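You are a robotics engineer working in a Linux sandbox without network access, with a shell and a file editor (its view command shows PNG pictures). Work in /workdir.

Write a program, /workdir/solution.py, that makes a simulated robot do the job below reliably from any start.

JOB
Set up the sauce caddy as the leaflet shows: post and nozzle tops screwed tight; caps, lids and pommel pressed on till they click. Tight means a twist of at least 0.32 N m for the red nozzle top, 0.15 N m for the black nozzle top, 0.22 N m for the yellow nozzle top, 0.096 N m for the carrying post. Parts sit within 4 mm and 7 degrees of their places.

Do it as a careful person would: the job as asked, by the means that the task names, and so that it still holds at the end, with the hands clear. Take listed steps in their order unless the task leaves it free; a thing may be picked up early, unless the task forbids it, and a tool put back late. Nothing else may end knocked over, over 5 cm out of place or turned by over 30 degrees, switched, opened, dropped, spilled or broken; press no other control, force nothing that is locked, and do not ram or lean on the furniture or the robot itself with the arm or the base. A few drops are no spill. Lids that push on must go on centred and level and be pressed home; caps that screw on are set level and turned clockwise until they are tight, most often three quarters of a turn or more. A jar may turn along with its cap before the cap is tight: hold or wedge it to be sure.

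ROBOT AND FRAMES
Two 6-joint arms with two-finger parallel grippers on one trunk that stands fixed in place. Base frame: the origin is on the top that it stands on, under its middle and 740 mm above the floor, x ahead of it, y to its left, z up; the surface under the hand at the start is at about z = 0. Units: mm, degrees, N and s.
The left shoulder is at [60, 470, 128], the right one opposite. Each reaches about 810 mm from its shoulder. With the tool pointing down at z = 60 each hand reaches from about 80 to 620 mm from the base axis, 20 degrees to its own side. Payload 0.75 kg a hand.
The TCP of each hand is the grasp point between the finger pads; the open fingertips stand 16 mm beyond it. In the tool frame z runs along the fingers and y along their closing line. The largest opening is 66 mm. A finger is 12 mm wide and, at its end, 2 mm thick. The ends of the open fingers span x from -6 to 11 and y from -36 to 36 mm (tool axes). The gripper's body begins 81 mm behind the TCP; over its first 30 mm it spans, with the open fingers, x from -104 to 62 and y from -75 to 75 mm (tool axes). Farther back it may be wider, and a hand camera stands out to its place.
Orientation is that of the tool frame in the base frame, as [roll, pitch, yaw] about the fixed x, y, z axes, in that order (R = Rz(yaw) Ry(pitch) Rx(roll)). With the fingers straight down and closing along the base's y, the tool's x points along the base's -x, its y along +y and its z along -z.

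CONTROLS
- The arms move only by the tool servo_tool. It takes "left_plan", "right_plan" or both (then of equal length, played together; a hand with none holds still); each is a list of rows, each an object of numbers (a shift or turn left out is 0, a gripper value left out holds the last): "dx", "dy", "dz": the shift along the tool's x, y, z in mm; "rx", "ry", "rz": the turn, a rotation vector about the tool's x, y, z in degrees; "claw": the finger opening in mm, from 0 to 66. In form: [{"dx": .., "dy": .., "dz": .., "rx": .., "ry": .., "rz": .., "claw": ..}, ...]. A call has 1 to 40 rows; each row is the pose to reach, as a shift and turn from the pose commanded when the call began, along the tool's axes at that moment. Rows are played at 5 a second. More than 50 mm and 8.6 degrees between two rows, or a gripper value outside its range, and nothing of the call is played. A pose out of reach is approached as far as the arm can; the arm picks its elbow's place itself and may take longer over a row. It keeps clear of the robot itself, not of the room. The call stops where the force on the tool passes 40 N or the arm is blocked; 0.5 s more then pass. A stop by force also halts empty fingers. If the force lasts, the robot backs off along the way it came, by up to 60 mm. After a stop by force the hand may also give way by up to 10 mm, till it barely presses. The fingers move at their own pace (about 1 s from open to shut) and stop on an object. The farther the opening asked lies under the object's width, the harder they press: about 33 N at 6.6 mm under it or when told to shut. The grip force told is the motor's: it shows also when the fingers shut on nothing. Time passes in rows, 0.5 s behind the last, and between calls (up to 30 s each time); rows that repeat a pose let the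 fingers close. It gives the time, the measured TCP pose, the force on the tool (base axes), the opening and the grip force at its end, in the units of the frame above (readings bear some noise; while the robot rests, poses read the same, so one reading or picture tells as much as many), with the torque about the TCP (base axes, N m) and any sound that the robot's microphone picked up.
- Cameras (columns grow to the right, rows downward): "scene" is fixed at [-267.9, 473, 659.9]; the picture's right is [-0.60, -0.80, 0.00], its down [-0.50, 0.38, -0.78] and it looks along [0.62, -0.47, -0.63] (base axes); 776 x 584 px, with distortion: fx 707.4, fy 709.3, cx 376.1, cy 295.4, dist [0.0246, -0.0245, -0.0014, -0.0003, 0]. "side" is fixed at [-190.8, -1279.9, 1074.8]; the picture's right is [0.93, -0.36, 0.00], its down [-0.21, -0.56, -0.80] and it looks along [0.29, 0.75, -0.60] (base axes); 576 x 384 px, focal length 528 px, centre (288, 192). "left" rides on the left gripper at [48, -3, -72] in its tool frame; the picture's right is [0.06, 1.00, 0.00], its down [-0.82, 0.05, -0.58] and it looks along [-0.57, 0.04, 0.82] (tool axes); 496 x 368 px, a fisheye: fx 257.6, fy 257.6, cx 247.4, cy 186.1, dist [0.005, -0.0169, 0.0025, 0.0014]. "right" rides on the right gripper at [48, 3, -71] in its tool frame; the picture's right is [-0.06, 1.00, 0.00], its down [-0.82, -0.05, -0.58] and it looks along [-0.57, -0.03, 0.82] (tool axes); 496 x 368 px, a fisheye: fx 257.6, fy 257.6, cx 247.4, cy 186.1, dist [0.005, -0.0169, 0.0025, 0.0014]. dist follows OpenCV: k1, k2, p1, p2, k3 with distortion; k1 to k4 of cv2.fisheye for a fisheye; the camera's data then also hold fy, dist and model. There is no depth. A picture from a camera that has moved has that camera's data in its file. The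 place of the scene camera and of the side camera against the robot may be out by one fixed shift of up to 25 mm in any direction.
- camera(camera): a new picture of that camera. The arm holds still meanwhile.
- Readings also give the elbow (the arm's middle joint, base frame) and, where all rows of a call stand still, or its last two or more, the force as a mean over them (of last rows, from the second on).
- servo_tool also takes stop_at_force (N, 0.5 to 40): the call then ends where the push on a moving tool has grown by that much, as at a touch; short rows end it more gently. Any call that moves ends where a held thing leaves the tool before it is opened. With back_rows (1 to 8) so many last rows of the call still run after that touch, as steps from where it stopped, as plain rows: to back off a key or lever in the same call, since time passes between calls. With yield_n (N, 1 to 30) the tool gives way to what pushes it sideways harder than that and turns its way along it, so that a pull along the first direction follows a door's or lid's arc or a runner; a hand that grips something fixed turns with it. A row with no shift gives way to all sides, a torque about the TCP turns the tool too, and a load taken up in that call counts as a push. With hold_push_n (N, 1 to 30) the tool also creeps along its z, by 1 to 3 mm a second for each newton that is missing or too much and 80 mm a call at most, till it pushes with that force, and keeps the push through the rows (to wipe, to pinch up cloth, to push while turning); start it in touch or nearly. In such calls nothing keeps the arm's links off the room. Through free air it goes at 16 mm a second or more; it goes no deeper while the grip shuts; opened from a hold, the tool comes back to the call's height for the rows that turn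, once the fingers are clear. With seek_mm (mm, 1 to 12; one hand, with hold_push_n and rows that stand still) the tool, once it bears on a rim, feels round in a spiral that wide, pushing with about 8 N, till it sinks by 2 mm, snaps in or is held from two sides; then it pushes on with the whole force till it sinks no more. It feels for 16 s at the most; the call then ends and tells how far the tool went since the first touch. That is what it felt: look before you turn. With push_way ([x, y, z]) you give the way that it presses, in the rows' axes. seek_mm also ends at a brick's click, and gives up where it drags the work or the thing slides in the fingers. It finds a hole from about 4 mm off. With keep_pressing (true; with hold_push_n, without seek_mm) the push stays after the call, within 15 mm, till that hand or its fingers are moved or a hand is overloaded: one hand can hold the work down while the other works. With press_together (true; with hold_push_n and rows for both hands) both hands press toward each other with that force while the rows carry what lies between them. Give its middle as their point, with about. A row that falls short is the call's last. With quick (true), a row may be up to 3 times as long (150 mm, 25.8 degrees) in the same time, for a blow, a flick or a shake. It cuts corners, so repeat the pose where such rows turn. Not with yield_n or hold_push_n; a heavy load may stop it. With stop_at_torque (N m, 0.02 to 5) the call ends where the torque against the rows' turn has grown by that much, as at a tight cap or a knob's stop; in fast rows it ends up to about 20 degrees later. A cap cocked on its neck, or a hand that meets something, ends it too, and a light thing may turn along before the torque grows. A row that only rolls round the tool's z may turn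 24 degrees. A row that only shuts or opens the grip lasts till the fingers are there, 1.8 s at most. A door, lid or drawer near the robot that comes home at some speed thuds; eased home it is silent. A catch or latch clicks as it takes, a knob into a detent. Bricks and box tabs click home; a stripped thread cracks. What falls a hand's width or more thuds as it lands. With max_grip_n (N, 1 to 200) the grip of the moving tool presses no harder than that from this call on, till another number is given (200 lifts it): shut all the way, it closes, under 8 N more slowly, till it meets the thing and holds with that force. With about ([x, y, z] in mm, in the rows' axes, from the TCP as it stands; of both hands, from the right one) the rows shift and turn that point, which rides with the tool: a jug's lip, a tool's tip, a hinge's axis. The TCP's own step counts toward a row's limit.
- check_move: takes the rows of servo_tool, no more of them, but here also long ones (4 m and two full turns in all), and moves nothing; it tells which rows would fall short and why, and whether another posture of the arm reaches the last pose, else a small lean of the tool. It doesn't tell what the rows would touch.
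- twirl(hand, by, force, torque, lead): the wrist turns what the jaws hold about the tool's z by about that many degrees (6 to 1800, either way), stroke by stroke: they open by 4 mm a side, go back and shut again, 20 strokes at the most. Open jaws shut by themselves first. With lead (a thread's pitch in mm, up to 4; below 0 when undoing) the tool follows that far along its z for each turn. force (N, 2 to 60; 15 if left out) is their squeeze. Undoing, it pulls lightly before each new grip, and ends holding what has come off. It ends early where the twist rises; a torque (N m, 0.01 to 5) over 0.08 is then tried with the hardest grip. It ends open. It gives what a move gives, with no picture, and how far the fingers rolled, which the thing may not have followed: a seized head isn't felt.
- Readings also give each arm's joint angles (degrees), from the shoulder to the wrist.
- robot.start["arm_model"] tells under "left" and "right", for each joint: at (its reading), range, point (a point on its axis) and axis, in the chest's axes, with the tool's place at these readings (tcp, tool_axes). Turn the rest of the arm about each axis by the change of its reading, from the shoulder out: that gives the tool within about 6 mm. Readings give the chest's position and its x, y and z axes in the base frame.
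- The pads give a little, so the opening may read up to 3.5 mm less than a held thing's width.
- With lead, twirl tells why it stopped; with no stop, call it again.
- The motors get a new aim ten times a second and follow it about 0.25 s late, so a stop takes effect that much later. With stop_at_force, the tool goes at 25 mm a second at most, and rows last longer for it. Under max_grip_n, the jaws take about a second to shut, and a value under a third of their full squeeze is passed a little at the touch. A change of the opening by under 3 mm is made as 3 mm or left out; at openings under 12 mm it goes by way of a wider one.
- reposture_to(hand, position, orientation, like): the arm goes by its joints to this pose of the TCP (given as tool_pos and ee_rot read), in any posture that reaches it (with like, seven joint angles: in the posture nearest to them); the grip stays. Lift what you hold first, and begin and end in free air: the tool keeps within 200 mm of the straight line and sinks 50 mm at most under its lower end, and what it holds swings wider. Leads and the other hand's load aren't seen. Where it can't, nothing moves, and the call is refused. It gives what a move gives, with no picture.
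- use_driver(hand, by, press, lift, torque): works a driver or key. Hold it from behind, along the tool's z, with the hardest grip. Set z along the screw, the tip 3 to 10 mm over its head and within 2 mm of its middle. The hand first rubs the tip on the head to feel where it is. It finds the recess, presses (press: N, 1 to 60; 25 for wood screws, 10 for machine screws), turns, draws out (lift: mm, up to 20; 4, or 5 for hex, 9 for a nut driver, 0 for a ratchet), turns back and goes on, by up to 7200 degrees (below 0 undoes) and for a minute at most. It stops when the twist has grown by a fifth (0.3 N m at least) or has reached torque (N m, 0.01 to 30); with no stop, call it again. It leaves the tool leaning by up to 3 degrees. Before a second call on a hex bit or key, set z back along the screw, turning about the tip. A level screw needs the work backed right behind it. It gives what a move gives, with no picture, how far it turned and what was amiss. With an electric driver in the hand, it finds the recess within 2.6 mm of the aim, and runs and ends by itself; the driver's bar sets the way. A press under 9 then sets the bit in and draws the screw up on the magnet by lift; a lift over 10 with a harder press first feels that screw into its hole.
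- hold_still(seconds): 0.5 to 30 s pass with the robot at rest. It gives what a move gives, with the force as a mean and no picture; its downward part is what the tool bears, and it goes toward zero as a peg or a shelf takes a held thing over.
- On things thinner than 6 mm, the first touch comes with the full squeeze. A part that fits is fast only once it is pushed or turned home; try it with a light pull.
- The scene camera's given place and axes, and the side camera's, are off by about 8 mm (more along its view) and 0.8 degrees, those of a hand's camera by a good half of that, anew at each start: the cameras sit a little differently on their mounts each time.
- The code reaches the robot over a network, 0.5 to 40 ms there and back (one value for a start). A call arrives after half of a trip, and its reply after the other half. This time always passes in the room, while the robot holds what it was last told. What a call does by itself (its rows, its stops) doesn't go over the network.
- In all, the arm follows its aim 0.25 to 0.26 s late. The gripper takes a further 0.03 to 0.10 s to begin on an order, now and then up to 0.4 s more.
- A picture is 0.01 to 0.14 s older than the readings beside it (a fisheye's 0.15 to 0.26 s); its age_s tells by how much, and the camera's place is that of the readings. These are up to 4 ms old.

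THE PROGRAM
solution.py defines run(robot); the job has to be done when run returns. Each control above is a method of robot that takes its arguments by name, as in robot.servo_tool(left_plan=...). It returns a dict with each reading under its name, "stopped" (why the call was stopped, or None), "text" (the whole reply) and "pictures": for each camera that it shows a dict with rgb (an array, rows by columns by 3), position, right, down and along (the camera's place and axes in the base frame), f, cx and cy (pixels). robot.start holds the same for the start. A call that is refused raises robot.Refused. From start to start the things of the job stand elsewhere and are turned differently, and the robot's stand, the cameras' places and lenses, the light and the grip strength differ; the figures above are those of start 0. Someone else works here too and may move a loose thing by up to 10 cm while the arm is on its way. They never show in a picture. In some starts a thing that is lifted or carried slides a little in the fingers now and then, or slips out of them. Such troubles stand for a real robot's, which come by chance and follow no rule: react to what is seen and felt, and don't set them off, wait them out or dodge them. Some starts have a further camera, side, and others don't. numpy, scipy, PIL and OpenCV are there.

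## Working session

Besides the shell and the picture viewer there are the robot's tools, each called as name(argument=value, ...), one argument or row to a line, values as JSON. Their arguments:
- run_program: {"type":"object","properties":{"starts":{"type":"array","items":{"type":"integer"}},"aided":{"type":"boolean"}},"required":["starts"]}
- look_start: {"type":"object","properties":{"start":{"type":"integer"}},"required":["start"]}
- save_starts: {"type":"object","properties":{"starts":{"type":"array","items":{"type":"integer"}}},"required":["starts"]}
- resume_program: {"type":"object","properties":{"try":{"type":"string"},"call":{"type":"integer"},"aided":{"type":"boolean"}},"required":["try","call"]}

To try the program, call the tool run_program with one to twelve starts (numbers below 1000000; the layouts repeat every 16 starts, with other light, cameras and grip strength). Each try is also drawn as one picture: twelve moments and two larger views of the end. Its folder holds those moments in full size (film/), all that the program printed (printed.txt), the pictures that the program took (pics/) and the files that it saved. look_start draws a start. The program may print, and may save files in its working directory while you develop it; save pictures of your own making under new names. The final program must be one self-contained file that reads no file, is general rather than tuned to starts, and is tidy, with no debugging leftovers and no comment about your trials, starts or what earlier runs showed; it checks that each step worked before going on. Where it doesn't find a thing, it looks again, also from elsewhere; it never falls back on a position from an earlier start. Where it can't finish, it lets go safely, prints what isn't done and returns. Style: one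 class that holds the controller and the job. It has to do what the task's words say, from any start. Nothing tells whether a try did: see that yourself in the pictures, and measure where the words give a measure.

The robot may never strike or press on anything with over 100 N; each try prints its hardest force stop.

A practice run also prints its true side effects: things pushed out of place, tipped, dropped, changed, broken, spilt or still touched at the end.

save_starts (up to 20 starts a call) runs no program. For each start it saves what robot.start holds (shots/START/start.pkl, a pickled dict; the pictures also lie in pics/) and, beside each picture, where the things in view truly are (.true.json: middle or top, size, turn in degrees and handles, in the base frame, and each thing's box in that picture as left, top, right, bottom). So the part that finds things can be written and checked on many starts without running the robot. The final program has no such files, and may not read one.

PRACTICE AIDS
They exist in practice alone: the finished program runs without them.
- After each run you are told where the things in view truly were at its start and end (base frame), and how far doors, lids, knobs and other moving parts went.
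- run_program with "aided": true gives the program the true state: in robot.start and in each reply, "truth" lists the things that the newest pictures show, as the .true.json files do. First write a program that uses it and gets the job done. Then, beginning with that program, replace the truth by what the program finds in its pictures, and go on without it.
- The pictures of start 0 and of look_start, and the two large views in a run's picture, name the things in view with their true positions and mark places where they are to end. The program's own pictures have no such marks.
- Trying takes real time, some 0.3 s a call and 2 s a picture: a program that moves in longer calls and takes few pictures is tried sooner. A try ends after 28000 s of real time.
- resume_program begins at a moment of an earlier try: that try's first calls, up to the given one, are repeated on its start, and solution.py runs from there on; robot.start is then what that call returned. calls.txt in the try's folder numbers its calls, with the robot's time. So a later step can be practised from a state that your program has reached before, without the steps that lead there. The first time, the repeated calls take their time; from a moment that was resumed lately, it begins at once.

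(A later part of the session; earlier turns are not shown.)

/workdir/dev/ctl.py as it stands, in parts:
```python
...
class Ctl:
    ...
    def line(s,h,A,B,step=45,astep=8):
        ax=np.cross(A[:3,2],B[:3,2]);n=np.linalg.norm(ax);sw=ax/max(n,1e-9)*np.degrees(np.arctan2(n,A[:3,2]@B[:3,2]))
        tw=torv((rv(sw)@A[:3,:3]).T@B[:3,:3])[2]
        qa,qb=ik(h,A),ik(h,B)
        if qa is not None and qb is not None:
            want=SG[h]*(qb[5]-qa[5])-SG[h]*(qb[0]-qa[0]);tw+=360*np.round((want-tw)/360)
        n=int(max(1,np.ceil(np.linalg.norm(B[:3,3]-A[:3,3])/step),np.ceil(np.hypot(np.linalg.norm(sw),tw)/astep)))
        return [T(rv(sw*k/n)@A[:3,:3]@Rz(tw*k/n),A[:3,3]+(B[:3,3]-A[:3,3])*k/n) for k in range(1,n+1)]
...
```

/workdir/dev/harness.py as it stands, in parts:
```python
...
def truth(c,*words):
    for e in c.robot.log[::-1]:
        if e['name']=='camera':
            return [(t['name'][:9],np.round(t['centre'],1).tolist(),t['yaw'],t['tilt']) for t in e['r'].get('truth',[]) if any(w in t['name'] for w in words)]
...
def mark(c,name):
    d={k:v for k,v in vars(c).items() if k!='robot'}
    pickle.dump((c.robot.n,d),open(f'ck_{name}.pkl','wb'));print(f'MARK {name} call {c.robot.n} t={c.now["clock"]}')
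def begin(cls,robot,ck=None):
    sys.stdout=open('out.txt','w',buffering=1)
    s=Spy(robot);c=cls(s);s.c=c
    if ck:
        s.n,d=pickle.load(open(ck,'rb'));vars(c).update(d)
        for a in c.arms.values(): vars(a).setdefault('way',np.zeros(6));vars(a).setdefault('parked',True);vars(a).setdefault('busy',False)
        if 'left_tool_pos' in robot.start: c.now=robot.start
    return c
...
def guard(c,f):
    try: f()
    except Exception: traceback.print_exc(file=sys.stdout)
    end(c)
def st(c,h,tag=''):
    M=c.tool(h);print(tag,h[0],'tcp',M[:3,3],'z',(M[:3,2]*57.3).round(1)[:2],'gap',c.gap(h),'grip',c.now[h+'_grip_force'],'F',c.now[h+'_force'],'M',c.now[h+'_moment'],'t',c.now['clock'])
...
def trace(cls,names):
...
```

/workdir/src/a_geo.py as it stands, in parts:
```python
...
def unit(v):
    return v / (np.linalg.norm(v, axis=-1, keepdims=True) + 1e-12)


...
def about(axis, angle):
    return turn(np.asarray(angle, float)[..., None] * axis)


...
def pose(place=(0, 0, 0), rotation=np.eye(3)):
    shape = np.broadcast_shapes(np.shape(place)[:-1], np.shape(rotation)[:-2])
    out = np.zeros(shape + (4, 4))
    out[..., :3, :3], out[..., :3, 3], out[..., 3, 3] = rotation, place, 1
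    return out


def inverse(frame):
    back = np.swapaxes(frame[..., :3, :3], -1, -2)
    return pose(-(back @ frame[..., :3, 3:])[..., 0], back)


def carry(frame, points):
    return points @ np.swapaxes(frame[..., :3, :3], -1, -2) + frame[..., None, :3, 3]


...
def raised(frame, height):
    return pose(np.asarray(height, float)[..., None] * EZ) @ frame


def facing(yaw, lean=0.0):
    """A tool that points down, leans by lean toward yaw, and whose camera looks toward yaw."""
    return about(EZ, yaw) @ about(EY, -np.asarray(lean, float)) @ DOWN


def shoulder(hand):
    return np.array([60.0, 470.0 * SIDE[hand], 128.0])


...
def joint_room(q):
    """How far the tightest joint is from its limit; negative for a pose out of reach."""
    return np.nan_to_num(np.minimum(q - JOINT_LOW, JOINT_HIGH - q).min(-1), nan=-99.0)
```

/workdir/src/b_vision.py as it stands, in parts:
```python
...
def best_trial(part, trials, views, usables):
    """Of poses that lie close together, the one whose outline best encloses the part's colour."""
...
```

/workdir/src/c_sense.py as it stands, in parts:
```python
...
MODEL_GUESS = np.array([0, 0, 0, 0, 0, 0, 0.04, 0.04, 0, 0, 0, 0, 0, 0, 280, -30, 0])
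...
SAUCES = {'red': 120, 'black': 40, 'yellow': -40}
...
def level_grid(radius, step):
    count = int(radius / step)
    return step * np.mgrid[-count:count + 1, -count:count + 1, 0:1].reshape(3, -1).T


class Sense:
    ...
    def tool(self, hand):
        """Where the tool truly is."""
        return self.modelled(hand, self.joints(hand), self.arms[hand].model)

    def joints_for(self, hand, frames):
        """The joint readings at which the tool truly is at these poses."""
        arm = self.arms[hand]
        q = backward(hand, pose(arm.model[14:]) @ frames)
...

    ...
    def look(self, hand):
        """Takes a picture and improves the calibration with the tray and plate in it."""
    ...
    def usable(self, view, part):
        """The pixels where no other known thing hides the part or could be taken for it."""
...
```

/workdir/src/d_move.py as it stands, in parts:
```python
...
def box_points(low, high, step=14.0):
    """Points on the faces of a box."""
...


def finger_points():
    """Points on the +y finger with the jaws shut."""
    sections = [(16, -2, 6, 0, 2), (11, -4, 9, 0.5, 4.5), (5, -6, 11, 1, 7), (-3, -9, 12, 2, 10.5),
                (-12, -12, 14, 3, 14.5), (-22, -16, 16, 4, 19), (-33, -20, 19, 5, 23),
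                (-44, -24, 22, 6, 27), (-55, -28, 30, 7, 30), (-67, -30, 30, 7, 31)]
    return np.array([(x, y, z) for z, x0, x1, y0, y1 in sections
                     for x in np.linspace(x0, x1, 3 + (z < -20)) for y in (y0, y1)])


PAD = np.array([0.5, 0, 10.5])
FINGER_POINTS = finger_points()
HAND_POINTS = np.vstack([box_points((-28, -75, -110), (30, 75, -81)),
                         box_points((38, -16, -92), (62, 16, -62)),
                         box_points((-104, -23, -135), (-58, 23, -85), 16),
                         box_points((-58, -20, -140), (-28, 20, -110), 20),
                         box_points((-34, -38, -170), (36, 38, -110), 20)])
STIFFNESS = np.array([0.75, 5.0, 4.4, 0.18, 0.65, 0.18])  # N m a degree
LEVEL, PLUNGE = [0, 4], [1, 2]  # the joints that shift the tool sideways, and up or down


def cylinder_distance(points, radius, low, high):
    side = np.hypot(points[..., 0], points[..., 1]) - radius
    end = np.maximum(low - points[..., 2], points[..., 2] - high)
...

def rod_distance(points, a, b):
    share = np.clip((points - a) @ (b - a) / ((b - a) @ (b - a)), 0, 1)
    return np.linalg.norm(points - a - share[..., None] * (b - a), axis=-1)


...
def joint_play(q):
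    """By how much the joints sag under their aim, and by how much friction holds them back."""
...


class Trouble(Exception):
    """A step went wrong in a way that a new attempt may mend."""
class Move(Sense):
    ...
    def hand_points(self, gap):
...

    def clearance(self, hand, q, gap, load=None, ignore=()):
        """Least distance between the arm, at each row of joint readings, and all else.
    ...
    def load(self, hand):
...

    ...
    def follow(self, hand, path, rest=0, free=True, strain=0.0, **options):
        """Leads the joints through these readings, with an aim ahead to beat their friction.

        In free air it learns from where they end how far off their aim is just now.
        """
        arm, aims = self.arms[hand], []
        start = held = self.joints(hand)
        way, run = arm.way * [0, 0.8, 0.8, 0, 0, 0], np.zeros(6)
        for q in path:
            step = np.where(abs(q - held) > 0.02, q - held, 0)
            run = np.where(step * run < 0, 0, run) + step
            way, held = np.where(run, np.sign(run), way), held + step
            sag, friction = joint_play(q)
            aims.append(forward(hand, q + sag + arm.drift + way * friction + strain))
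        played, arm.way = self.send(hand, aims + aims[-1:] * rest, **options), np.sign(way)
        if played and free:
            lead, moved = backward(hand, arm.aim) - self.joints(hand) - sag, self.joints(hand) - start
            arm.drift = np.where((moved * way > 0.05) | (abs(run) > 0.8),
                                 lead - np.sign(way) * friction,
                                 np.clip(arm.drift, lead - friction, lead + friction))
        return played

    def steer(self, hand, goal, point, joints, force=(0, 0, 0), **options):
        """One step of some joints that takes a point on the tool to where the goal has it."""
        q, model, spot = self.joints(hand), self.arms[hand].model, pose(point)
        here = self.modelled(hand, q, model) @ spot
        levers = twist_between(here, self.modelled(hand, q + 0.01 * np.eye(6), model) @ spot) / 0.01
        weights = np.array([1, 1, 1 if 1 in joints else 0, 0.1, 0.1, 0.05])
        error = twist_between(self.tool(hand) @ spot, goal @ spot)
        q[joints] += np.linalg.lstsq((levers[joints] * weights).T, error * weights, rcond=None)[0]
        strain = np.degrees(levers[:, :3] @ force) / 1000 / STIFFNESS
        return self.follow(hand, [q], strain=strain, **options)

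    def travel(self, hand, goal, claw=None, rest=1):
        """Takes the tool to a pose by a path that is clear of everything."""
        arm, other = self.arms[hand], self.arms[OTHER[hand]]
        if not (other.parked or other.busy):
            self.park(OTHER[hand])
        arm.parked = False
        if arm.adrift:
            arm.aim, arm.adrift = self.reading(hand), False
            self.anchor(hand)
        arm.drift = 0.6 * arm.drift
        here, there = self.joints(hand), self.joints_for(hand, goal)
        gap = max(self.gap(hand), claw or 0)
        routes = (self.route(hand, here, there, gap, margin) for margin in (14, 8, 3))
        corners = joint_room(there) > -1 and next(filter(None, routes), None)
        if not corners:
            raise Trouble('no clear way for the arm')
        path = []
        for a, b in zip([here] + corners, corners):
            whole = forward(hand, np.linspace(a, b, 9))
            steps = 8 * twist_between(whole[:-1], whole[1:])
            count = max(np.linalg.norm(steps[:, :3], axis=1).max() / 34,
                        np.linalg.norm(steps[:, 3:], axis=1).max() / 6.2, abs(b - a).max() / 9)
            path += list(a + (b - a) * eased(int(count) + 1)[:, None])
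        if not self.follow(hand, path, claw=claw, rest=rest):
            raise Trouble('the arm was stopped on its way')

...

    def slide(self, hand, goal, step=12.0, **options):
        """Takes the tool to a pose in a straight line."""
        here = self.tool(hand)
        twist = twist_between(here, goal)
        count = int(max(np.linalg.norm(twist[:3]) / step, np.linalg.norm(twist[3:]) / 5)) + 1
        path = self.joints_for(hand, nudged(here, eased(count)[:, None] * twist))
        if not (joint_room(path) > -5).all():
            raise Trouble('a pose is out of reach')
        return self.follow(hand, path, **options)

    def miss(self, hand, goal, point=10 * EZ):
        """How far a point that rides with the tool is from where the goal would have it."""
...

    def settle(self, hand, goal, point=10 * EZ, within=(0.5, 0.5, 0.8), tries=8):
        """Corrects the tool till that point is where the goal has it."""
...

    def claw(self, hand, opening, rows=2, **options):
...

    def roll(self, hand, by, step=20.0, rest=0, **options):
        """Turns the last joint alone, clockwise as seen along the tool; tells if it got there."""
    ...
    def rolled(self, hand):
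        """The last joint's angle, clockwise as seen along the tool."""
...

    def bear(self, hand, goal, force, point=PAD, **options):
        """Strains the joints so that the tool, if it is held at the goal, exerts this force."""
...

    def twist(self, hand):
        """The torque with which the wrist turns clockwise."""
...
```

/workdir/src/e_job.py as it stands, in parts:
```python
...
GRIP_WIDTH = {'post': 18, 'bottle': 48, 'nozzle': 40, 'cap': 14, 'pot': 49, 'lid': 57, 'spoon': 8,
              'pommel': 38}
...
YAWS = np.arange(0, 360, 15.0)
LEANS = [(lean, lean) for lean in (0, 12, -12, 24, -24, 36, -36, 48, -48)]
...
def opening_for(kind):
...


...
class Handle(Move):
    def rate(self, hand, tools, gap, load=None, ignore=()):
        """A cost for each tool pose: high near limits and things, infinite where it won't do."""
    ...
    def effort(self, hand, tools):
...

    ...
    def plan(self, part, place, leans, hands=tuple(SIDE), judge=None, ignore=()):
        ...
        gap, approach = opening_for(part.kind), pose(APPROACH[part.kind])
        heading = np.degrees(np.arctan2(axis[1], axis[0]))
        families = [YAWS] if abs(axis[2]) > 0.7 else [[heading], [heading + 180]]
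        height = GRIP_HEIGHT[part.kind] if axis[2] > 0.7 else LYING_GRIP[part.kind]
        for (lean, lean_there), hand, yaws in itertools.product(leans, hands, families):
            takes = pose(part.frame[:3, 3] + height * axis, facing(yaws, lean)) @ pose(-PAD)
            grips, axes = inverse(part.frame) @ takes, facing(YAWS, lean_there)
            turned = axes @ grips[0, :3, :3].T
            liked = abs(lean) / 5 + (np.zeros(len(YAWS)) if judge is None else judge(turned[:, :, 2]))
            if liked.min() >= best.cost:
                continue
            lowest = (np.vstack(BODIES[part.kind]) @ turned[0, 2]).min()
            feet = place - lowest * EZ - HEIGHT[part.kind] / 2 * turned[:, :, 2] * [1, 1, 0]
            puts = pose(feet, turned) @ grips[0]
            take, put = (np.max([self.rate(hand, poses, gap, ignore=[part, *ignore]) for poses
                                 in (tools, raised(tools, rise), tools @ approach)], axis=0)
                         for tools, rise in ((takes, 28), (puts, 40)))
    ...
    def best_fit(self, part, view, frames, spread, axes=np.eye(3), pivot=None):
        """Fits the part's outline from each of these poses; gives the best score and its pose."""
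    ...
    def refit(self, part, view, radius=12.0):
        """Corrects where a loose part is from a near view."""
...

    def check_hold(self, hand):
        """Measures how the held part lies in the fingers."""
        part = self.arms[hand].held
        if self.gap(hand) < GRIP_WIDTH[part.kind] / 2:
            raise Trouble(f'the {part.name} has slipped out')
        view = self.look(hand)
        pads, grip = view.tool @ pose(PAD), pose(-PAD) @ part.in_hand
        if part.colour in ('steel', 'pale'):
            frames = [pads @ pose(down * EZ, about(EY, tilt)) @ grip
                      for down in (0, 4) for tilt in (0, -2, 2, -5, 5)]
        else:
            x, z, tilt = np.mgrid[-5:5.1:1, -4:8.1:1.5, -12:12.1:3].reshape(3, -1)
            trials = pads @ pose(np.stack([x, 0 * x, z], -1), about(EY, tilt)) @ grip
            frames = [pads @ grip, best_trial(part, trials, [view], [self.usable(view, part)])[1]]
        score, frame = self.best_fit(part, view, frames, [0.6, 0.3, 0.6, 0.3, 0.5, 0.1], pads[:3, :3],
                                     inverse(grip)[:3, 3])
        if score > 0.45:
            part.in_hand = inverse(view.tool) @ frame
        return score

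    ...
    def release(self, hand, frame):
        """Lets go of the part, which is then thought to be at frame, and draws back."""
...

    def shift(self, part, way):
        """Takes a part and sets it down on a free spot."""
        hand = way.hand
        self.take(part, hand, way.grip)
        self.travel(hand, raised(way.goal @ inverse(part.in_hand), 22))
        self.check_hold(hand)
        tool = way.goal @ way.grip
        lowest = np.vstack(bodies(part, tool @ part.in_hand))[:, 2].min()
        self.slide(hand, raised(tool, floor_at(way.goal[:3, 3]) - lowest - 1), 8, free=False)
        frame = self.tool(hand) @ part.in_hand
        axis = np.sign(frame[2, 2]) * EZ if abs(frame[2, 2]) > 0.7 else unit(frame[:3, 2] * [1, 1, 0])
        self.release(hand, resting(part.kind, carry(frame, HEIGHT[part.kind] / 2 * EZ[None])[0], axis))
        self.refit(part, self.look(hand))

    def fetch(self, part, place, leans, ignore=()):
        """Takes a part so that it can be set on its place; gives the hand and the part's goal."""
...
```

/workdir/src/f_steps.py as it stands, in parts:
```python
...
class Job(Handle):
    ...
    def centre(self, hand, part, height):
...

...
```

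```bash
cd /workdir
python - <<'E'
s=open('src/d_move.py').read()
a=s.index('def finger_points');b=s.index('STIFFNESS =')
s=s[:a]+'''PAD = np.array([0.5, 0, 10.5])
# The +y finger with the jaws shut, in sections: z, x from and to, y from and to.
FINGER = [(16, -2, 6, 0, 2), (11, -4, 9, 0.5, 4.5), (5, -6, 11, 1, 7), (-3, -9, 12, 2, 10.5),
          (-12, -12, 14, 3, 14.5), (-22, -16, 16, 4, 19), (-33, -20, 19, 5, 23),
          (-44, -24, 22, 6, 27), (-55, -28, 30, 7, 30), (-67, -30, 30, 7, 31), (-81, -30, 30, 7, 31)]
FINGER_POINTS = np.array([(x, y, z) for z, x0, x1, y0, y1 in FINGER[:-1]
                          for x in np.linspace(x0, x1, 3 + (z < -20)) for y in (y0, y1)])
FINGER_BOXES = np.array([[(b[1], a[3], b[0]), (b[2], b[4], a[0])] for a, b in zip(FINGER, FINGER[1:])])
HAND_BOXES = np.array([[(-28, -75, -110), (30, 75, -81)], [(38, -16, -92), (62, 16, -62)],
                       [(-104, -23, -135), (-58, 23, -85)], [(-58, -20, -140), (-28, 20, -110)],
                       [(-34, -38, -170), (36, 38, -110)]])
HAND_POINTS = np.vstack([box_points(*box, step) for box, step in zip(HAND_BOXES, (14, 14, 16, 20, 20))])
'''+s[b:]
s=s.replace('''def rod_distance(''','''def hand_distance(points, gap):
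    """Distance from a hand of points that are given in its tool frame."""
    boxes = np.concatenate([FINGER_BOXES + gap / 2 * EY, HAND_BOXES])
    points = np.stack([points[..., 0], abs(points[..., 1]), points[..., 2]], -1)[..., None, :]
    outside = np.maximum(boxes[:, 0] - points, points - boxes[:, 1])
    return (np.linalg.norm(np.maximum(outside, 0), axis=-1) + np.minimum(outside.max(-1), 0)).min(-1)


def rod_distance(''')
open('src/d_move.py','w').write(s)
E
cat > dev/x2.py <<'E'
from ck import *
import copy
c=load('026_start0','red')
for p in c.parts.values():
    if p.kind in('nozzle','cap'): p.frame=None
for col,y in SAUCES.items(): c.parts[col+' bottle'].frame=pose([50,y,15])
for p in c.parts.values():
    if p.kind in('pot','lid'): p.frame=None
def between(hA,TA,hB,TB):
    PA=carry(inverse(TB)@TA,c.hand_points(50)[::2]);PB=carry(inverse(TA)@TB,c.hand_points(56)[::2])
    return np.minimum(hand_distance(PA,56).min(-1),hand_distance(PB,50).min(-1))
for stud in ((277,-55),(327,-105),(327,-55),(227,-5),(277,-5),(277,45),(327,-5)):
  for a in c.arms.values(): a.model=MODEL_GUESS.copy();a.model[14:16]=stud
  for col,y in SAUCES.items():
    b=c.parts[col+' bottle']
    for hB in SIDE:
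        hA=OTHER[hB]
        Y,L,H=(x.ravel() for x in np.meshgrid(np.arange(-180,180,10.),(40,50,60,70,80,90,-40,-50,-60,-70),(55,70,85,98)))
        TB=pose(np.stack([50+0*H,y+0*H,H],-1),facing(Y,L))@pose(-PAD);q=c.joints_for(hB,TB);ok=joint_room(q)>0
        cl=np.full(len(q),-9.);
        if ok.any(): cl[ok]=c.clearance(hB,q[ok],58,ignore=[b])
        iB=np.where(cl>2)[0]
        YA,LA=np.meshgrid(np.arange(-180,180,15.),(0,12,-12,24,-24,36,-36,48))
        TA=pose([50,y,125],facing(YA,LA))@pose(-PAD);q=c.joints_for(hA,TA.reshape(-1,4,4));ok=joint_room(q)>0;ca=np.full(len(q),-9.)
        if ok.any(): ca[ok]=c.clearance(hA,q[ok],48,ignore=[b])
        ca=ca.reshape(YA.shape);best={}
        for i in iB[np.argsort(-cl[iB])][::max(1,len(iB)//40)]:
            d=np.where(ca>2,0,-9.);d[ca>2]=between(hA,TA[ca>2],hB,TB[i]) if (ca>2).any() else 0
            m=np.minimum(np.minimum(d,ca),cl[i]);m=np.minimum(np.minimum(m,np.roll(m,1,1)),np.roll(m,-1,1))
            for k in range(len(m)):
                j=m[k].argmax()
                if m[k,j]>best.get(LA[k,0],(2,))[0]: best[LA[k,0]]=(round(m[k,j]),int(YA[k,j]),'B',int(Y[i]),int(L[i]),int(H[i]))
        print(stud,col,'hold',hB,'nB',len(iB),'nA',(ca>2).sum(1),{int(k):v for k,v in sorted(best.items(),key=lambda kv:abs(kv[0]))[:2]},flush=True)
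E
cd dev && time python x2.py
```

```text
(277, -55) red hold left nB 487 nA [ 0  6  5  9  7 10  8  8] {12: (16, 90, 'B', -70, 70, 70), -12: (11, -90, 'B', -70, 70, 70)}
(277, -55) red hold right nB 99 nA [23 23 23 21 18 17 15 14] {0: (9, 0, 'B', -10, 80, 98), -12: (10, 0, 'B', 170, -60, 85)}
(277, -55) black hold left nB 13 nA [23 15 16  5  8  5  7  8] {0: (4, -180, 'B', 20, 90, 98), 12: (4, -180, 'B', 20, 90, 98)}
(277, -55) black hold right nB 10 nA [23 11 12  8  9  8  8  9] {0: (4, -180, 'B', 20, 90, 98), 12: (4, -150, 'B', 20, 90, 98)}
(277, -55) yellow hold left nB 4 nA [22 16 19 12 16 10 12 11] {0: (4, -180, 'B', -20, 90, 98), 12: (4, -180, 'B', -20, 90, 98)}
(277, -55) yellow hold right nB 351 nA [0 0 0 0 2 1 3 4] {}
(327, -105) red hold left nB 473 nA [ 0 10  9 11  9 11  9  8] {-12: (18, -75, 'B', -40, 80, 85), 12: (17, 105, 'B', -40, 80, 85)}
(327, -105) red hold right nB 151 nA [23 14 13 13 12 13 13 11] {0: (9, 0, 'B', -10, 80, 98), 12: (8, -135, 'B', 0, 80, 85)}
(327, -105) black hold left nB 9 nA [22 16 18  8 11  6  8  8] {}
(327, -105) black hold right nB 8 nA [0 0 0 5 5 6 5 6] {24: (4, -90, 'B', 20, 90, 98), -24: (4, 90, 'B', 20, 90, 98)}
(327, -105) yellow hold left nB 4 nA [23 17 19 13 16 10 11 11] {0: (4, -180, 'B', -20, 90, 98), 12: (4, -180, 'B', -20, 90, 98)}
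(327, -105) yellow hold right nB 342 nA [0 0 0 0 0 0 1 3] {}
(327, -55) red hold left nB 481 nA [0 0 0 7 5 9 7 6] {24: (19, 60, 'B', -100, 70, 70), -24: (14, -150, 'B', -70, 90, 85)}
(327, -55) red hold right nB 99 nA [22 22 22 18 16 16 15 13] {0: (9, 0, 'B', -10, 80, 98), -12: (10, 0, 'B', 170, -60, 85)}
(327, -55) black hold left nB 13 nA [23  8  9  3  6  3  5  6] {0: (4, -180, 'B', 20, 90, 98), 12: (4, 135, 'B', 20, 90, 98)}
(327, -55) black hold right nB 4 nA [0 8 7 7 7 7 6 7] {12: (4, -105, 'B', 20, 90, 98), -12: (4, 75, 'B', 20, 90, 98)}
(327, -55) yellow hold left nB 4 nA [23 16 19 11 13  9 11 11] {0: (4, -180, 'B', -20, 90, 98), 12: (4, -180, 'B', -20, 90, 98)}
(327, -55) yellow hold right nB 327 nA [0 0 0 0 1 0 2 4] {}
(227, -5) red hold left nB 486 nA [0 0 0 7 5 8 6 6] {24: (19, 60, 'B', -100, 70, 70), -24: (18, -75, 'B', -100, 70, 70)}
(227, -5) red hold right nB 64 nA [23 23 23 23 21 23 20 16] {0: (9, -15, 'B', 10, 80, 98), 12: (12, -180, 'B', 0, 70, 85)}
(227, -5) black hold left nB 25 nA [22 10 10  4  7  4  5  6] {0: (3, 0, 'B', 20, 80, 98), -12: (4, -15, 'B', 20, 70, 98)}
(227, -5) black hold right nB 5 nA [23 17 19 12 14 10 11 11] {0: (3, 0, 'B', 20, 80, 98), -12: (4, -15, 'B', 20, 70, 98)}
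(227, -5) yellow hold left nB 4 nA [23 17 19 13 15 11 12 12] {0: (3, -45, 'B', -20, 80, 98), -12: (4, -60, 'B', -20, 70, 98)}
(227, -5) yellow hold right nB 350 nA [22  8  8  3  5  3  5  6] {0: (8, -30, 'B', -30, -60, 85), -12: (10, 150, 'B', -30, -60, 85)}
(277, -5) red hold left nB 488 nA [0 0 0 4 2 8 6 5] {24: (19, 60, 'B', -120, 60, 70), 36: (15, 105, 'B', 70, -60, 70)}
(277, -5) red hold right nB 60 nA [22 22 22 22 22 20 18 17] {0: (9, -15, 'B', 10, 80, 98), 12: (12, -180, 'B', 0, 70, 85)}
(277, -5) black hold left nB 20 nA [0 6 7 2 4 3 5 6] {36: (4, 135, 'B', 20, 90, 98), -36: (4, -45, 'B', 20, 90, 98)}
(277, -5) black hold right nB 4 nA [23 17 19 10 12  9 10 10] {0: (4, -180, 'B', 20, 90, 98), 12: (4, -180, 'B', 20, 90, 98)}
(277, -5) yellow hold left nB 4 nA [23 17 19 11 13  9 10 11] {0: (4, -180, 'B', -20, 90, 98), 12: (4, -180, 'B', -20, 90, 98)}
(277, -5) yellow hold right nB 344 nA [0 6 7 2 4 2 4 5] {-12: (10, 150, 'B', -60, -70, 85), 48: (3, -120, 'B', -110, -50, 85)}
(277, 45) red hold left nB 486 nA [0 0 0 0 0 4 2 3] {36: (10, 60, 'B', -110, 60, 70), 48: (3, 60, 'B', -120, 40, 85)}
(277, 45) red hold right nB 9 nA [23 22 23 22 21 22 22 16] {0: (4, -180, 'B', 20, 90, 98), 12: (4, -180, 'B', 20, 90, 98)}
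(277, 45) black hold left nB 26 nA [0 0 0 1 3 1 3 5] {48: (3, 120, 'B', 20, 90, 98)}
(277, 45) black hold right nB 4 nA [23 16 19 12 16 10 12 10] {0: (4, -180, 'B', 20, 90, 98), 12: (4, -180, 'B', 20, 90, 98)}
(277, 45) yellow hold left nB 29 nA [23 13 14  9 10  8  8 10] {0: (6, -180, 'B', 30, 90, 98), 12: (6, 60, 'B', 30, 90, 98)}
(277, 45) yellow hold right nB 317 nA [23 13 14  5  8  4  5  7] {0: (8, 150, 'B', 130, 80, 98), -12: (10, 150, 'B', -30, -60, 85)}
(327, -5) red hold left nB 484 nA [0 0 0 0 0 5 3 4] {36: (10, 45, 'B', -110, 70, 85), 48: (3, 60, 'B', -110, 70, 85)}
(327, -5) red hold right nB 39 nA [23 23 23 23 21 18 15 14] {0: (9, -15, 'B', 10, 80, 98), -12: (9, 15, 'B', 10, 80, 98)}
(327, -5) black hold left nB 13 nA [0 3 4 1 3 1 3 5] {48: (3, 120, 'B', 20, 90, 98)}
(327, -5) black hold right nB 4 nA [22 14 15  8 10  8 10 10] {0: (4, -180, 'B', 20, 90, 98), 12: (4, -165, 'B', 20, 90, 98)}
(327, -5) yellow hold left nB 4 nA [22 15 15  9 11  8 10 11] {0: (4, -180, 'B', -20, 90, 98), 12: (4, -180, 'B', -20, 90, 98)}
(327, -5) yellow hold right nB 318 nA [0 2 3 1 3 1 3 4] {}
real	1m19.691s
user	1m14.766s
sys	0m4.931s
```

```bash
cd /workdir && cat > solution.py <<'E'
import sys; sys.path[:0]=['/workdir/src','/workdir/dev']
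from f_steps import *
from harness import *
def run(robot):
    c=begin(trace(Job,'settle'),robot,'/workdir/runs/028_start0/ck_stroke20.pkl')
    def f():
        p,b=c.parts['red nozzle'],c.parts['red bottle'];h='left'
        p.frame=pose(b.frame[:3,3]*[1,1,0]+117*EZ)
        c.roll(h,-40-c.rolled(h),24);c.centre(h,p,8);c.claw(h,0,max_grip_n=200);st(c,h)
        d=unit((shoulder(h)-c.arms[h].model[14:]-b.frame[:3,3])*[1,1,0]);G=inverse(pose(b.frame[:3,3]))@c.tool(h);print(d,G[:3,:3].round(2))
        def tilted(a): return pose(np.array([50,120,15])-2.5*d*min(1,a/6)+24*np.sin(np.radians(a))*EZ,about(np.cross(EZ,d),a))@G
        for a in (4,8,10,12,14,16,18):
            T=tilted(a);c.slide(h,T,free=False,rest=2);c.look(h)
            print(a,'miss %.1f z %.1f'%(c.miss(h,T)@d,c.miss(h,T)[2]),'tool tilt %.1f'%np.degrees(np.arccos(-c.tool(h)[2,2])),c.now[h+'_force'],truth(c,'red sq','red noz'))
        mark(c,'tilted')
        for k in range(12):
            c.roll(h,5,2.5,rest=3);c.look(h);print(round(c.rolled(h)),round(c.twist(h),2),c.tool(h)[:3,3],c.now[h+'_force'],truth(c,'red sq','red noz'))
            if c.twist(h)>.5: break
    guard(c,f)
E
```

```text
(no output)
```

resume_program(
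  try="028_start0",
  call=266,
  aided=true,
)

```text
start 0: the program ran to its end; ended at 370 s after 29 calls; force stops 0; side effects: caddy top red is still touched; picture: runs/029_start0/film.png
truly, at the start (base frame, mm): red squeeze bottle middle [328.0, 292.0, 66.0], turned -123.0 degrees; black squeeze bottle middle [392.0, 144.0, 66.0], turned 97.0 degrees; yellow squeeze bottle middle [133.0, 331.0, 57.0], turned -159.0 degrees; green relish pot middle [407.0, -275.0, 31.0], turned -90.0 degrees; relish spoon middle [427.0, 60.0, 60.0], turned -90.0 degrees; orange relish pot middle [212.0, -292.0, 31.0], turned -44.0 degrees; relish spoon middle [427.0, 10.0, 60.0], turned -90.0 degrees; blue relish pot middle [341.0, -260.0, 31.0], turned -5.0 degrees; relish spoon middle [427.0, -40.0, 60.0], turned -90.0 degrees; red nozzle top middle [407.0, 218.0, 31.0], turned -90.0 degrees; red tip cap middle [154.0, 141.0, 7.0], turned 59.0 degrees; black nozzle top middle [205.0, 224.0, 31.0], turned 33.0 degrees; black tip cap middle [398.0, 368.0, 7.0], turned -128.0 degrees; yellow nozzle top middle [317.0, 218.0, 31.0], turned -90.0 degrees; yellow tip cap middle [362.0, 375.0, 7.0], turned 38.0 degrees; green pot lid middle [219.0, -373.0, 15.0], turned -177.0 degrees
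truly, at the end (base frame, mm): red squeeze bottle middle [319.0, 77.0, 80.0], turned 58.0 degrees; black squeeze bottle middle [327.0, -15.0, 72.0], turned 127.0 degrees; yellow squeeze bottle middle [326.0, -94.0, 72.0], turned 157.0 degrees; green relish pot middle [407.0, -275.0, 31.0], turned -90.0 degrees; relish spoon middle [427.0, 60.0, 60.0], turned -90.0 degrees; orange relish pot middle [212.0, -292.0, 31.0], turned -44.0 degrees; relish spoon middle [427.0, 10.0, 60.0], turned -90.0 degrees; blue relish pot middle [341.0, -260.0, 31.0], turned -5.0 degrees; relish spoon middle [427.0, -40.0, 60.0], turned -90.0 degrees; red nozzle top middle [308.0, 94.0, 143.0], turned 114.0 degrees; red tip cap middle [154.0, 141.0, 7.0], turned 59.0 degrees; black nozzle top middle [205.0, 224.0, 31.0], turned 33.0 degrees; black tip cap middle [398.0, 368.0, 7.0], turned -128.0 degrees; yellow nozzle top middle [317.0, 218.0, 31.0], turned -90.0 degrees; yellow tip cap middle [362.0, 375.0, 7.0], turned 38.0 degrees; green pot lid middle [219.0, -373.0, 15.0], turned -177.0 degrees
```

```bash
cd /workdir && cat runs/029_start0/out.txt | cut -c1-220
```

```text
settle left -> [ 0.6  0.2 -0.3]  [270]
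 l tcp [ 49.7 120.7 135.3] z [-0.  -0.1] gap 38.7 grip 33.1 F [6.3, -8.3, 0.2] M [-0.03, 0.07, 0.04] t 353.7
[-0.6  0.8  0. ] [[-1.   0.2 -0. ]
 [ 0.2  1.  -0. ]
 [-0.  -0.  -1. ]]
4 miss -0.0 z -0.3 tool tilt 3.9 [8.7, -14.2, 2.8] [('red squee', [325.0, 68.0, 74.0], 65.0, 4), ('red nozzl', [323.0, 72.0, 140.0], 136.0, 4)]
8 miss 0.3 z -0.3 tool tilt 8.1 [8.6, -12.8, 2.4] [('red squee', [324.0, 71.0, 75.0], 65.0, 8), ('red nozzl', [319.0, 79.0, 140.0], 136.0, 8)]
10 miss -0.4 z -0.0 tool tilt 9.9 [8.6, -13.7, 1.0] [('red squee', [323.0, 72.0, 75.0], 64.0, 10), ('red nozzl', [317.0, 82.0, 140.0], 135.0, 10)]
12 miss -1.5 z -0.1 tool tilt 12.2 [11.7, -15.4, 0.3] [('red squee', [322.0, 73.0, 76.0], 63.0, 12), ('red nozzl', [316.0, 85.0, 141.0], 135.0, 12)]
14 miss -3.0 z 0.4 tool tilt 14.7 [12.2, -16.5, -0.2] [('red squee', [322.0, 74.0, 76.0], 62.0, 13), ('red nozzl', [315.0, 87.0, 141.0], 135.0, 13)]
16 miss -4.2 z 1.0 tool tilt 16.8 [12.9, -18.1, -0.2] [('red squee', [322.0, 75.0, 77.0], 60.0, 15), ('red nozzl', [313.0, 90.0, 141.0], 134.0, 15)]
18 miss -4.7 z 1.4 tool tilt 18.7 [13.0, -16.7, -0.3] [('red squee', [321.0, 76.0, 77.0], 60.0, 16), ('red nozzl', [312.0, 93.0, 141.0], 135.0, 16)]
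MARK tilted call 285 t=362.0
-35 0.12 [ 34.9 146.5 139. ] [11.8, -17.4, -0.4] [('red squee', [320.0, 77.0, 78.0], 59.0, 17), ('red nozzl', [311.0, 93.0, 142.0], 132.0, 17)]
-31 0.24 [ 34.3 146.8 139.5] [9.2, -13.5, -1.1] [('red squee', [320.0, 77.0, 79.0], 59.0, 17), ('red nozzl', [310.0, 94.0, 142.0], 128.0, 17)]
-26 0.42 [ 33.5 146.9 140.2] [10.4, -16.3, -0.4] [('red squee', [319.0, 77.0, 79.0], 58.0, 17), ('red nozzl', [310.0, 94.0, 142.0], 123.0, 17)]
-22 0.45 [ 32.8 147.1 140.3] [6.5, -11.0, -0.4] [('red squee', [319.0, 77.0, 79.0], 58.0, 17), ('red nozzl', [309.0, 94.0, 143.0], 119.0, 17)]
-18 0.52 [ 32.1 147.  140.8] [3.6, -9.1, -1.7] [('red squee', [319.0, 77.0, 80.0], 58.0, 18), ('red nozzl', [308.0, 94.0, 143.0], 114.0, 18)]
MARK end call 295 t=370.0
```

```bash
cd /workdir
python - <<'E'
s=open('src/d_move.py').read()
s=s.replace('''            sag, friction = joint_play(q)
            aims''','''            sag, friction = joint_play(q)
            way = np.where(abs(strain) > 0.3 * friction, np.sign(strain), way)
            aims''')
a=s.index('    def steer(');b=s.index('    def travel(')
s=s[:a]+s[b:]
s=s.replace("LEVEL, PLUNGE = [0, 4], [1, 2]  # the joints that shift the tool sideways, and up or down\n","")
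s=s.replace('''    def slide(self, hand, goal, step=12.0, **options):
        """Takes the tool to a pose in a straight line."""
''','''    def slide(self, hand, goal, step=12.0, **options):
        """Takes the tool toward a pose in a straight line, as far as the arm reaches."""
''')
s=s.replace('''        if not (joint_room(path) > -5).all():
            raise Trouble('a pose is out of reach')
        return self.follow(hand, path, **options)
''','''        path = path[:np.append(joint_room(path) > -4, False).argmin()]
        return len(path) > 0 and self.follow(hand, path, **options)
''')
open('src/d_move.py','w').write(s)

s=open('src/e_job.py').read()
s=s.replace('''    def check_hold(self, hand):
        """Measures how the held part lies in the fingers."""
        part = self.arms[hand].held
        if self.gap(hand) < GRIP_WIDTH[part.kind] / 2:
            raise Trouble(f'the {part.name} has slipped out')
        view = self.look(hand)
''','''    def check_hold(self, hand, view):
        """Measures how the held part lies in the fingers."""
        part = self.arms[hand].held
        if self.gap(hand) < GRIP_WIDTH[part.kind] / 2:
            raise Trouble(f'the {part.name} has slipped out')
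''')
s=s.replace("self.check_hold(hand)","self.check_hold(hand, self.look(hand))")
s=s.replace("liked = abs(lean) / 5 +","liked = abs(lean - 3) / 5 +")
open('src/e_job.py','w').write(s)
E
cat > src/f_steps.py <<'E'
from e_job import *

# Steps across a rim, in units of the step that a fit forgives, to try one after another.
HOPS = np.vstack([np.zeros(3), np.zeros(3), CIRCLE[[0, 20, 10, 30]], 1.5 * CIRCLE[5::10], 2 * CIRCLE[::10]])
TIGHT = {'post': 0.096, 'red nozzle': 0.32, 'black nozzle': 0.15, 'yellow nozzle': 0.22}
# How high over the foot of its carrier each kind of part sits, once it is home.
SEAT = {'nozzle': 102, 'cap': 29, 'lid': 35, 'pommel': 158}
SPOON_LEANS = [(lean, lean) for lean in (24, 36, 48, 56, 64)]


def heading_of(tool):
    """The yaw toward which an upright tool's camera looks."""
    return np.degrees(np.arctan2(-tool[1, 0], -tool[0, 0]))


def canted(ring, way, angle):
    """The pose of a bottle that is tipped in its ring, over the edge of its foot."""
    foot = ring - min(2.5, angle / 2.5) * way + RADIUS['bottle'] * np.sin(np.radians(angle)) * EZ
    return pose(foot, about(np.cross(EZ, way), angle))


class Job(Handle):
    def sight(self, part, view):
        """Corrects where, seen from above, a part stands on the caddy."""
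        trials = pose(level_grid(5, 1)) @ part.frame
        rough = best_trial(part, trials, [view], [self.usable(view, part)])[1]
        score, frame = self.best_fit(part, view, [part.frame, rough], [1, 1, 0.1, 0.01, 0.01, 0.01])
        if score > 0.5:
            part.frame = pose((frame - part.frame)[:3, 3] * [1, 1, 0]) @ part.frame
        return score

    def lower(self, hand, goal, rim, entered, hop, carrier=None):
        """Lowers the held part toward its goal till its foot has got past a rim.

        rim is the height over the goal at which it would catch, entered one that shows it hasn't.
        """
        part = self.arms[hand].held
        self.travel(hand, raised(goal @ inverse(part.in_hand), rim + 14))
        for offset in hop * HOPS:
            view = self.look(hand)
            self.check_hold(hand, view)
            if carrier is not None:
                self.sight(carrier, view)
                goal = pose((carrier.frame - goal)[:3, 3] * [1, 1, 0]) @ goal
            foot, tool = part.in_hand[:3, 3], pose(offset) @ goal @ inverse(part.in_hand)
            self.settle(hand, raised(tool, rim + 6), foot, within=(0.6, 0.6, 2.5), tries=6)
            self.slide(hand, raised(tool, entered - 3), 5, free=False, rest=1)
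            print('   entered', self.miss(hand, tool, foot))
            if self.miss(hand, tool, foot)[2] < entered:
                return tool
            self.slide(hand, raised(tool, rim + 12), rest=1)
        raise Trouble(f'the {part.name} does not go in')

    def stand_in_ring(self, part, place, rim):
        hand, goal = self.fetch(part, place, LEANS)
        tool = self.lower(hand, goal, rim, rim - 5, 2.0)
        self.slide(hand, raised(tool, -1.5), 8, free=False)
        self.release(hand, goal)
        self.refit(part, self.look(hand), 5)

    def stand_in_socket(self, part, place):
        hand, goal = self.fetch(part, place, SPOON_LEANS)
        tool = self.lower(hand, goal, 30, 23, 1.5)
        self.slide(hand, raised(tool, -1.5), 5, free=False)
        print('   down', self.miss(hand, tool, part.in_hand[:3, 3]))
        self.release(hand, goal)
        self.refit(part, self.look(hand), 5)

    def around(self, part, height, yaw):
        """Upright tool poses whose pads are at this height of an upright part."""
        return pose(part.frame[:3, 3] + height * EZ, facing(yaw)) @ pose(-PAD)

    def reach_round(self, part, height):
        """Brings the open hand that has most room for turning round a part."""
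        tools, gap = self.around(part, height, YAWS), GRIP_WIDTH[part.kind] + 12
        costs = {hand: np.minimum(self.rate(hand, tools, gap, ignore=[part]), 99) for hand in SIDE}
        hand = min(SIDE, key=lambda h: costs[h].mean() + 2 * self.arms[h].parked)
        tool = tools[(costs[hand] + 2 * self.effort(hand, tools)).argmin()]
        if np.linalg.norm(self.miss(hand, tool)) > 15:
            self.travel(hand, raised(tool, 15), claw=opening_for(part.kind))
        self.settle(hand, tool, within=(1.5, 1.5, 3), tries=3)
        return hand

    def regrip(self, hand, part, height, rolled, squeeze):
        """Opens the fingers a little, rolls them to this angle, and grips the part again."""
        self.claw(hand, GRIP_WIDTH[part.kind] + 12)
        self.roll(hand, rolled - self.rolled(hand), 24)
        tool = self.around(part, height, heading_of(self.tool(hand)))
        self.settle(hand, tool, within=(0.8, 0.8, 1.8), tries=4)
        if abs(self.claw(hand, 0, max_grip_n=squeeze) - GRIP_WIDTH[part.kind] + 1.5) > 3:
            raise Trouble(f'the {part.name} is not between the fingers')

    def stroke(self, hand, part, height, squeeze, push, torque):
        """Turns a part clockwise as far as the wrist goes; tells whether it ran freely."""
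        self.regrip(hand, part, height, -145, squeeze)
        if push:
            self.bear(hand, self.tool(hand), -push * EZ)
        free = self.roll(hand, 145 - self.rolled(hand), 12, stop_at_torque=torque)
        if push or not free:
            self.bear(hand, self.tool(hand), 0 * EZ)
        return free

    def tighten(self, hand, part, steps):
        """Turns the gripped part on in small steps; tells whether it got tight."""
        twists, tight = [0.0], TIGHT[part.name]
        while len(twists) <= steps and np.mean(twists[-2:]) < 1.2 * tight + 0.07:
            self.roll(hand, 3 if twists[-1] > 0.12 else 6, 3, rest=3)
            twists.append(self.twist(hand))
        print('   twists', np.round(100 * np.array(twists)))
        return np.mean(twists[-2:]) >= 1.2 * tight + 0.07

    def set_post(self):
        post = self.parts['post']
        hand, goal = self.fetch(post, PLATE_TOP * EZ, LEANS)
        tool = self.lower(hand, goal, 14, 9, 2.5)
        self.slide(hand, raised(tool, 2), 3, free=False)
        self.claw(hand, opening_for('post'))
        self.arms[hand].held, post.in_hand, post.frame = None, None, pose(PLATE_TOP * EZ)

    def screw_post(self):
        post = self.parts['post']
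        hand = self.reach_round(post, 115)
        for _ in range(9):
            if not self.stroke(hand, post, 115, 15, 0, 0.1):
                self.regrip(hand, post, 115, min(self.rolled(hand), 40), 200)
                if self.tighten(hand, post, 16):
                    self.claw(hand, opening_for('post'))
                    return
        raise Trouble('the post does not get tight')

    def set_nozzle(self, nozzle, bottle):
        hand, goal = self.fetch(nozzle, bottle.frame[:3, 3] + SEAT['nozzle'] * EZ, LEANS)
        tool = self.lower(hand, goal, 12, 8.5, 1.5, bottle)
        self.slide(hand, raised(tool, 3), 3, free=False)
        print('   down', self.miss(hand, tool, nozzle.in_hand[:3, 3]))
        self.claw(hand, opening_for('nozzle'))
        self.arms[hand].held, nozzle.in_hand = None, None
        nozzle.frame = raised(bottle.frame, SEAT['nozzle'] + 5)

    def wedging(self, hand, nozzle, bottle, ring):
        """The way to cant a bottle, and the grip on its top, that leave most room for turning."""
        inward = unit((shoulder(hand) - self.arms[hand].model[14:] - ring) * [1, 1, 0])
        grips = pose((SEAT['nozzle'] + 8) * EZ, facing(YAWS)) @ pose(-PAD)
        load, choices = (nozzle, pose(PAD + 8 * EZ, DOWN)), []
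        for way in about(EZ, YAWS)[..., 0]:
            costs = np.max([self.rate(hand, canted(ring, way, angle) @ grips, 40, load, [bottle])
                            for angle in (0, 9, 18)], axis=0)
            costs = np.max([np.roll(costs, k) for k in range(5)], axis=0) + 0.01 * costs
            choices.append((costs.min() - 3 * way @ inward, way, grips[costs.argmin()]))
        cost, way, grip = min(choices, key=first)
        if np.isinf(cost):
            raise Trouble(f'there is no room to wedge the {bottle.name}')
        return way, grip

    def screw_nozzle(self, nozzle, bottle, ring):
        """Runs the top down under a push, then wedges the bottle in its ring for the last twist."""
        nozzle.frame = pose(ring + (SEAT['nozzle'] + 5) * EZ)
        hand = self.reach_round(nozzle, 8)
        way, grip = self.wedging(hand, nozzle, bottle, ring)
        for count in range(7):
            free = self.stroke(hand, nozzle, 8, 200, 12, 0.15)
            nozzle.frame = pose(ring + (SEAT['nozzle'] + max(0, 3 - 2 * count)) * EZ)
            if free and count < 2:
                continue
            self.regrip(hand, nozzle, 8, -SIDE[hand] * self.joints_for(hand, pose(ring) @ grip)[5], 200)
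            self.slide(hand, canted(ring, way, 12) @ grip, 5, free=False)
            for _ in range(2):
                angle = np.degrees(np.arcsin((carry(self.tool(hand), PAD[None])[0] - ring + 2.5 * way) @ way / 110))
                self.bear(hand, canted(ring, way, angle + 1) @ grip, 5 * way - 3 * EZ, rest=1)
                print('   cant', angle, self.miss(hand, canted(ring, way, angle) @ grip))
            tight = self.tighten(hand, nozzle, 14)
            print('   after', self.miss(hand, canted(ring, way, angle) @ grip))
            tool = self.around(nozzle, 8, heading_of(about(np.cross(EZ, way), -angle) @ self.tool(hand)[:3, :3]))
            self.slide(hand, raised(tool, 3), 5, free=False)
            self.slide(hand, raised(tool, -1), 3, free=False)
            if tight:
                self.claw(hand, opening_for('nozzle'))
                self.slide(hand, raised(tool, 40), rest=1)
                view = self.look(hand)
                self.sight(bottle, view)
                nozzle.frame = raised(bottle.frame, SEAT['nozzle'])
                self.sight(nozzle, view)
                return
        raise Trouble(f'the {nozzle.name} does not get tight')
E
cat > solution.py <<'E'
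import sys; sys.path[:0]=['/workdir/src','/workdir/dev']
from f_steps import *
from harness import *
def run(robot):
    st_={(328,292):0,(317,295):2,(466,82):5,(291,338):7}
    c=begin(trace(Job,'take refit check_hold hand_over fetch shift lower sight stroke wedging reach_round screw_nozzle'),robot,'/workdir/runs/026_start0/ck_red.pkl')
    def f():
        for col in ('yellow','black','red'):
            p,b=c.parts[col+' nozzle'],c.parts[col+' bottle']
            c.set_nozzle(p,b);mark(c,col+'set')
            c.screw_nozzle(p,b,np.array([50,SAUCES[col],PLATE_TOP]));print(truth(c,col+' sq',col+' noz'));mark(c,col)
    guard(c,f)
E
```

```text
(no output)
```

resume_program(
  try="026_start0",
  call=182,
  aided=true,
)

```text
start 0: the program ran to its end; ended at 398 s after 84 calls; force stops 0; side effects: none; picture: runs/030_start0/film.png
truly, at the start (base frame, mm): red squeeze bottle middle [328.0, 292.0, 66.0], turned -123.0 degrees; black squeeze bottle middle [392.0, 144.0, 66.0], turned 97.0 degrees; yellow squeeze bottle middle [133.0, 331.0, 57.0], turned -159.0 degrees; green relish pot middle [407.0, -275.0, 31.0], turned -90.0 degrees; relish spoon middle [427.0, 60.0, 60.0], turned -90.0 degrees; orange relish pot middle [212.0, -292.0, 31.0], turned -44.0 degrees; relish spoon middle [427.0, 10.0, 60.0], turned -90.0 degrees; blue relish pot middle [341.0, -260.0, 31.0], turned -5.0 degrees; relish spoon middle [427.0, -40.0, 60.0], turned -90.0 degrees; red nozzle top middle [407.0, 218.0, 31.0], turned -90.0 degrees; red tip cap middle [154.0, 141.0, 7.0], turned 59.0 degrees; black nozzle top middle [205.0, 224.0, 31.0], turned 33.0 degrees; black tip cap middle [398.0, 368.0, 7.0], turned -128.0 degrees; yellow nozzle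 top middle [317.0, 218.0, 31.0], turned -90.0 degrees; yellow tip cap middle [362.0, 375.0, 7.0], turned 38.0 degrees; green pot lid middle [219.0, -373.0, 15.0], turned -177.0 degrees
truly, at the end (base frame, mm): red squeeze bottle middle [326.0, 65.0, 72.0], turned -154.0 degrees; black squeeze bottle middle [327.0, -17.0, 72.0], turned 126.0 degrees; yellow squeeze bottle middle [328.0, -94.0, 72.0], turned -1.0 degrees; green relish pot middle [407.0, -275.0, 31.0], turned -90.0 degrees; relish spoon middle [427.0, 60.0, 60.0], turned -90.0 degrees; orange relish pot middle [212.0, -292.0, 31.0], turned -44.0 degrees; relish spoon middle [427.0, 10.0, 60.0], turned -90.0 degrees; blue relish pot middle [341.0, -260.0, 31.0], turned -5.0 degrees; relish spoon middle [427.0, -40.0, 60.0], turned -90.0 degrees; red nozzle top middle [407.0, 218.0, 31.0], turned -90.0 degrees; red tip cap middle [154.0, 141.0, 7.0], turned 59.0 degrees; black nozzle top middle [202.0, 222.0, 31.0], turned 30.0 degrees; black tip cap middle [398.0, 368.0, 7.0], turned -128.0 degrees; yellow nozzle top middle [328.0, -94.0, 138.0], turned 48.0 degrees; yellow tip cap middle [362.0, 375.0, 7.0], turned 38.0 degrees; green pot lid middle [219.0, -373.0, 15.0], turned -177.0 degrees
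```

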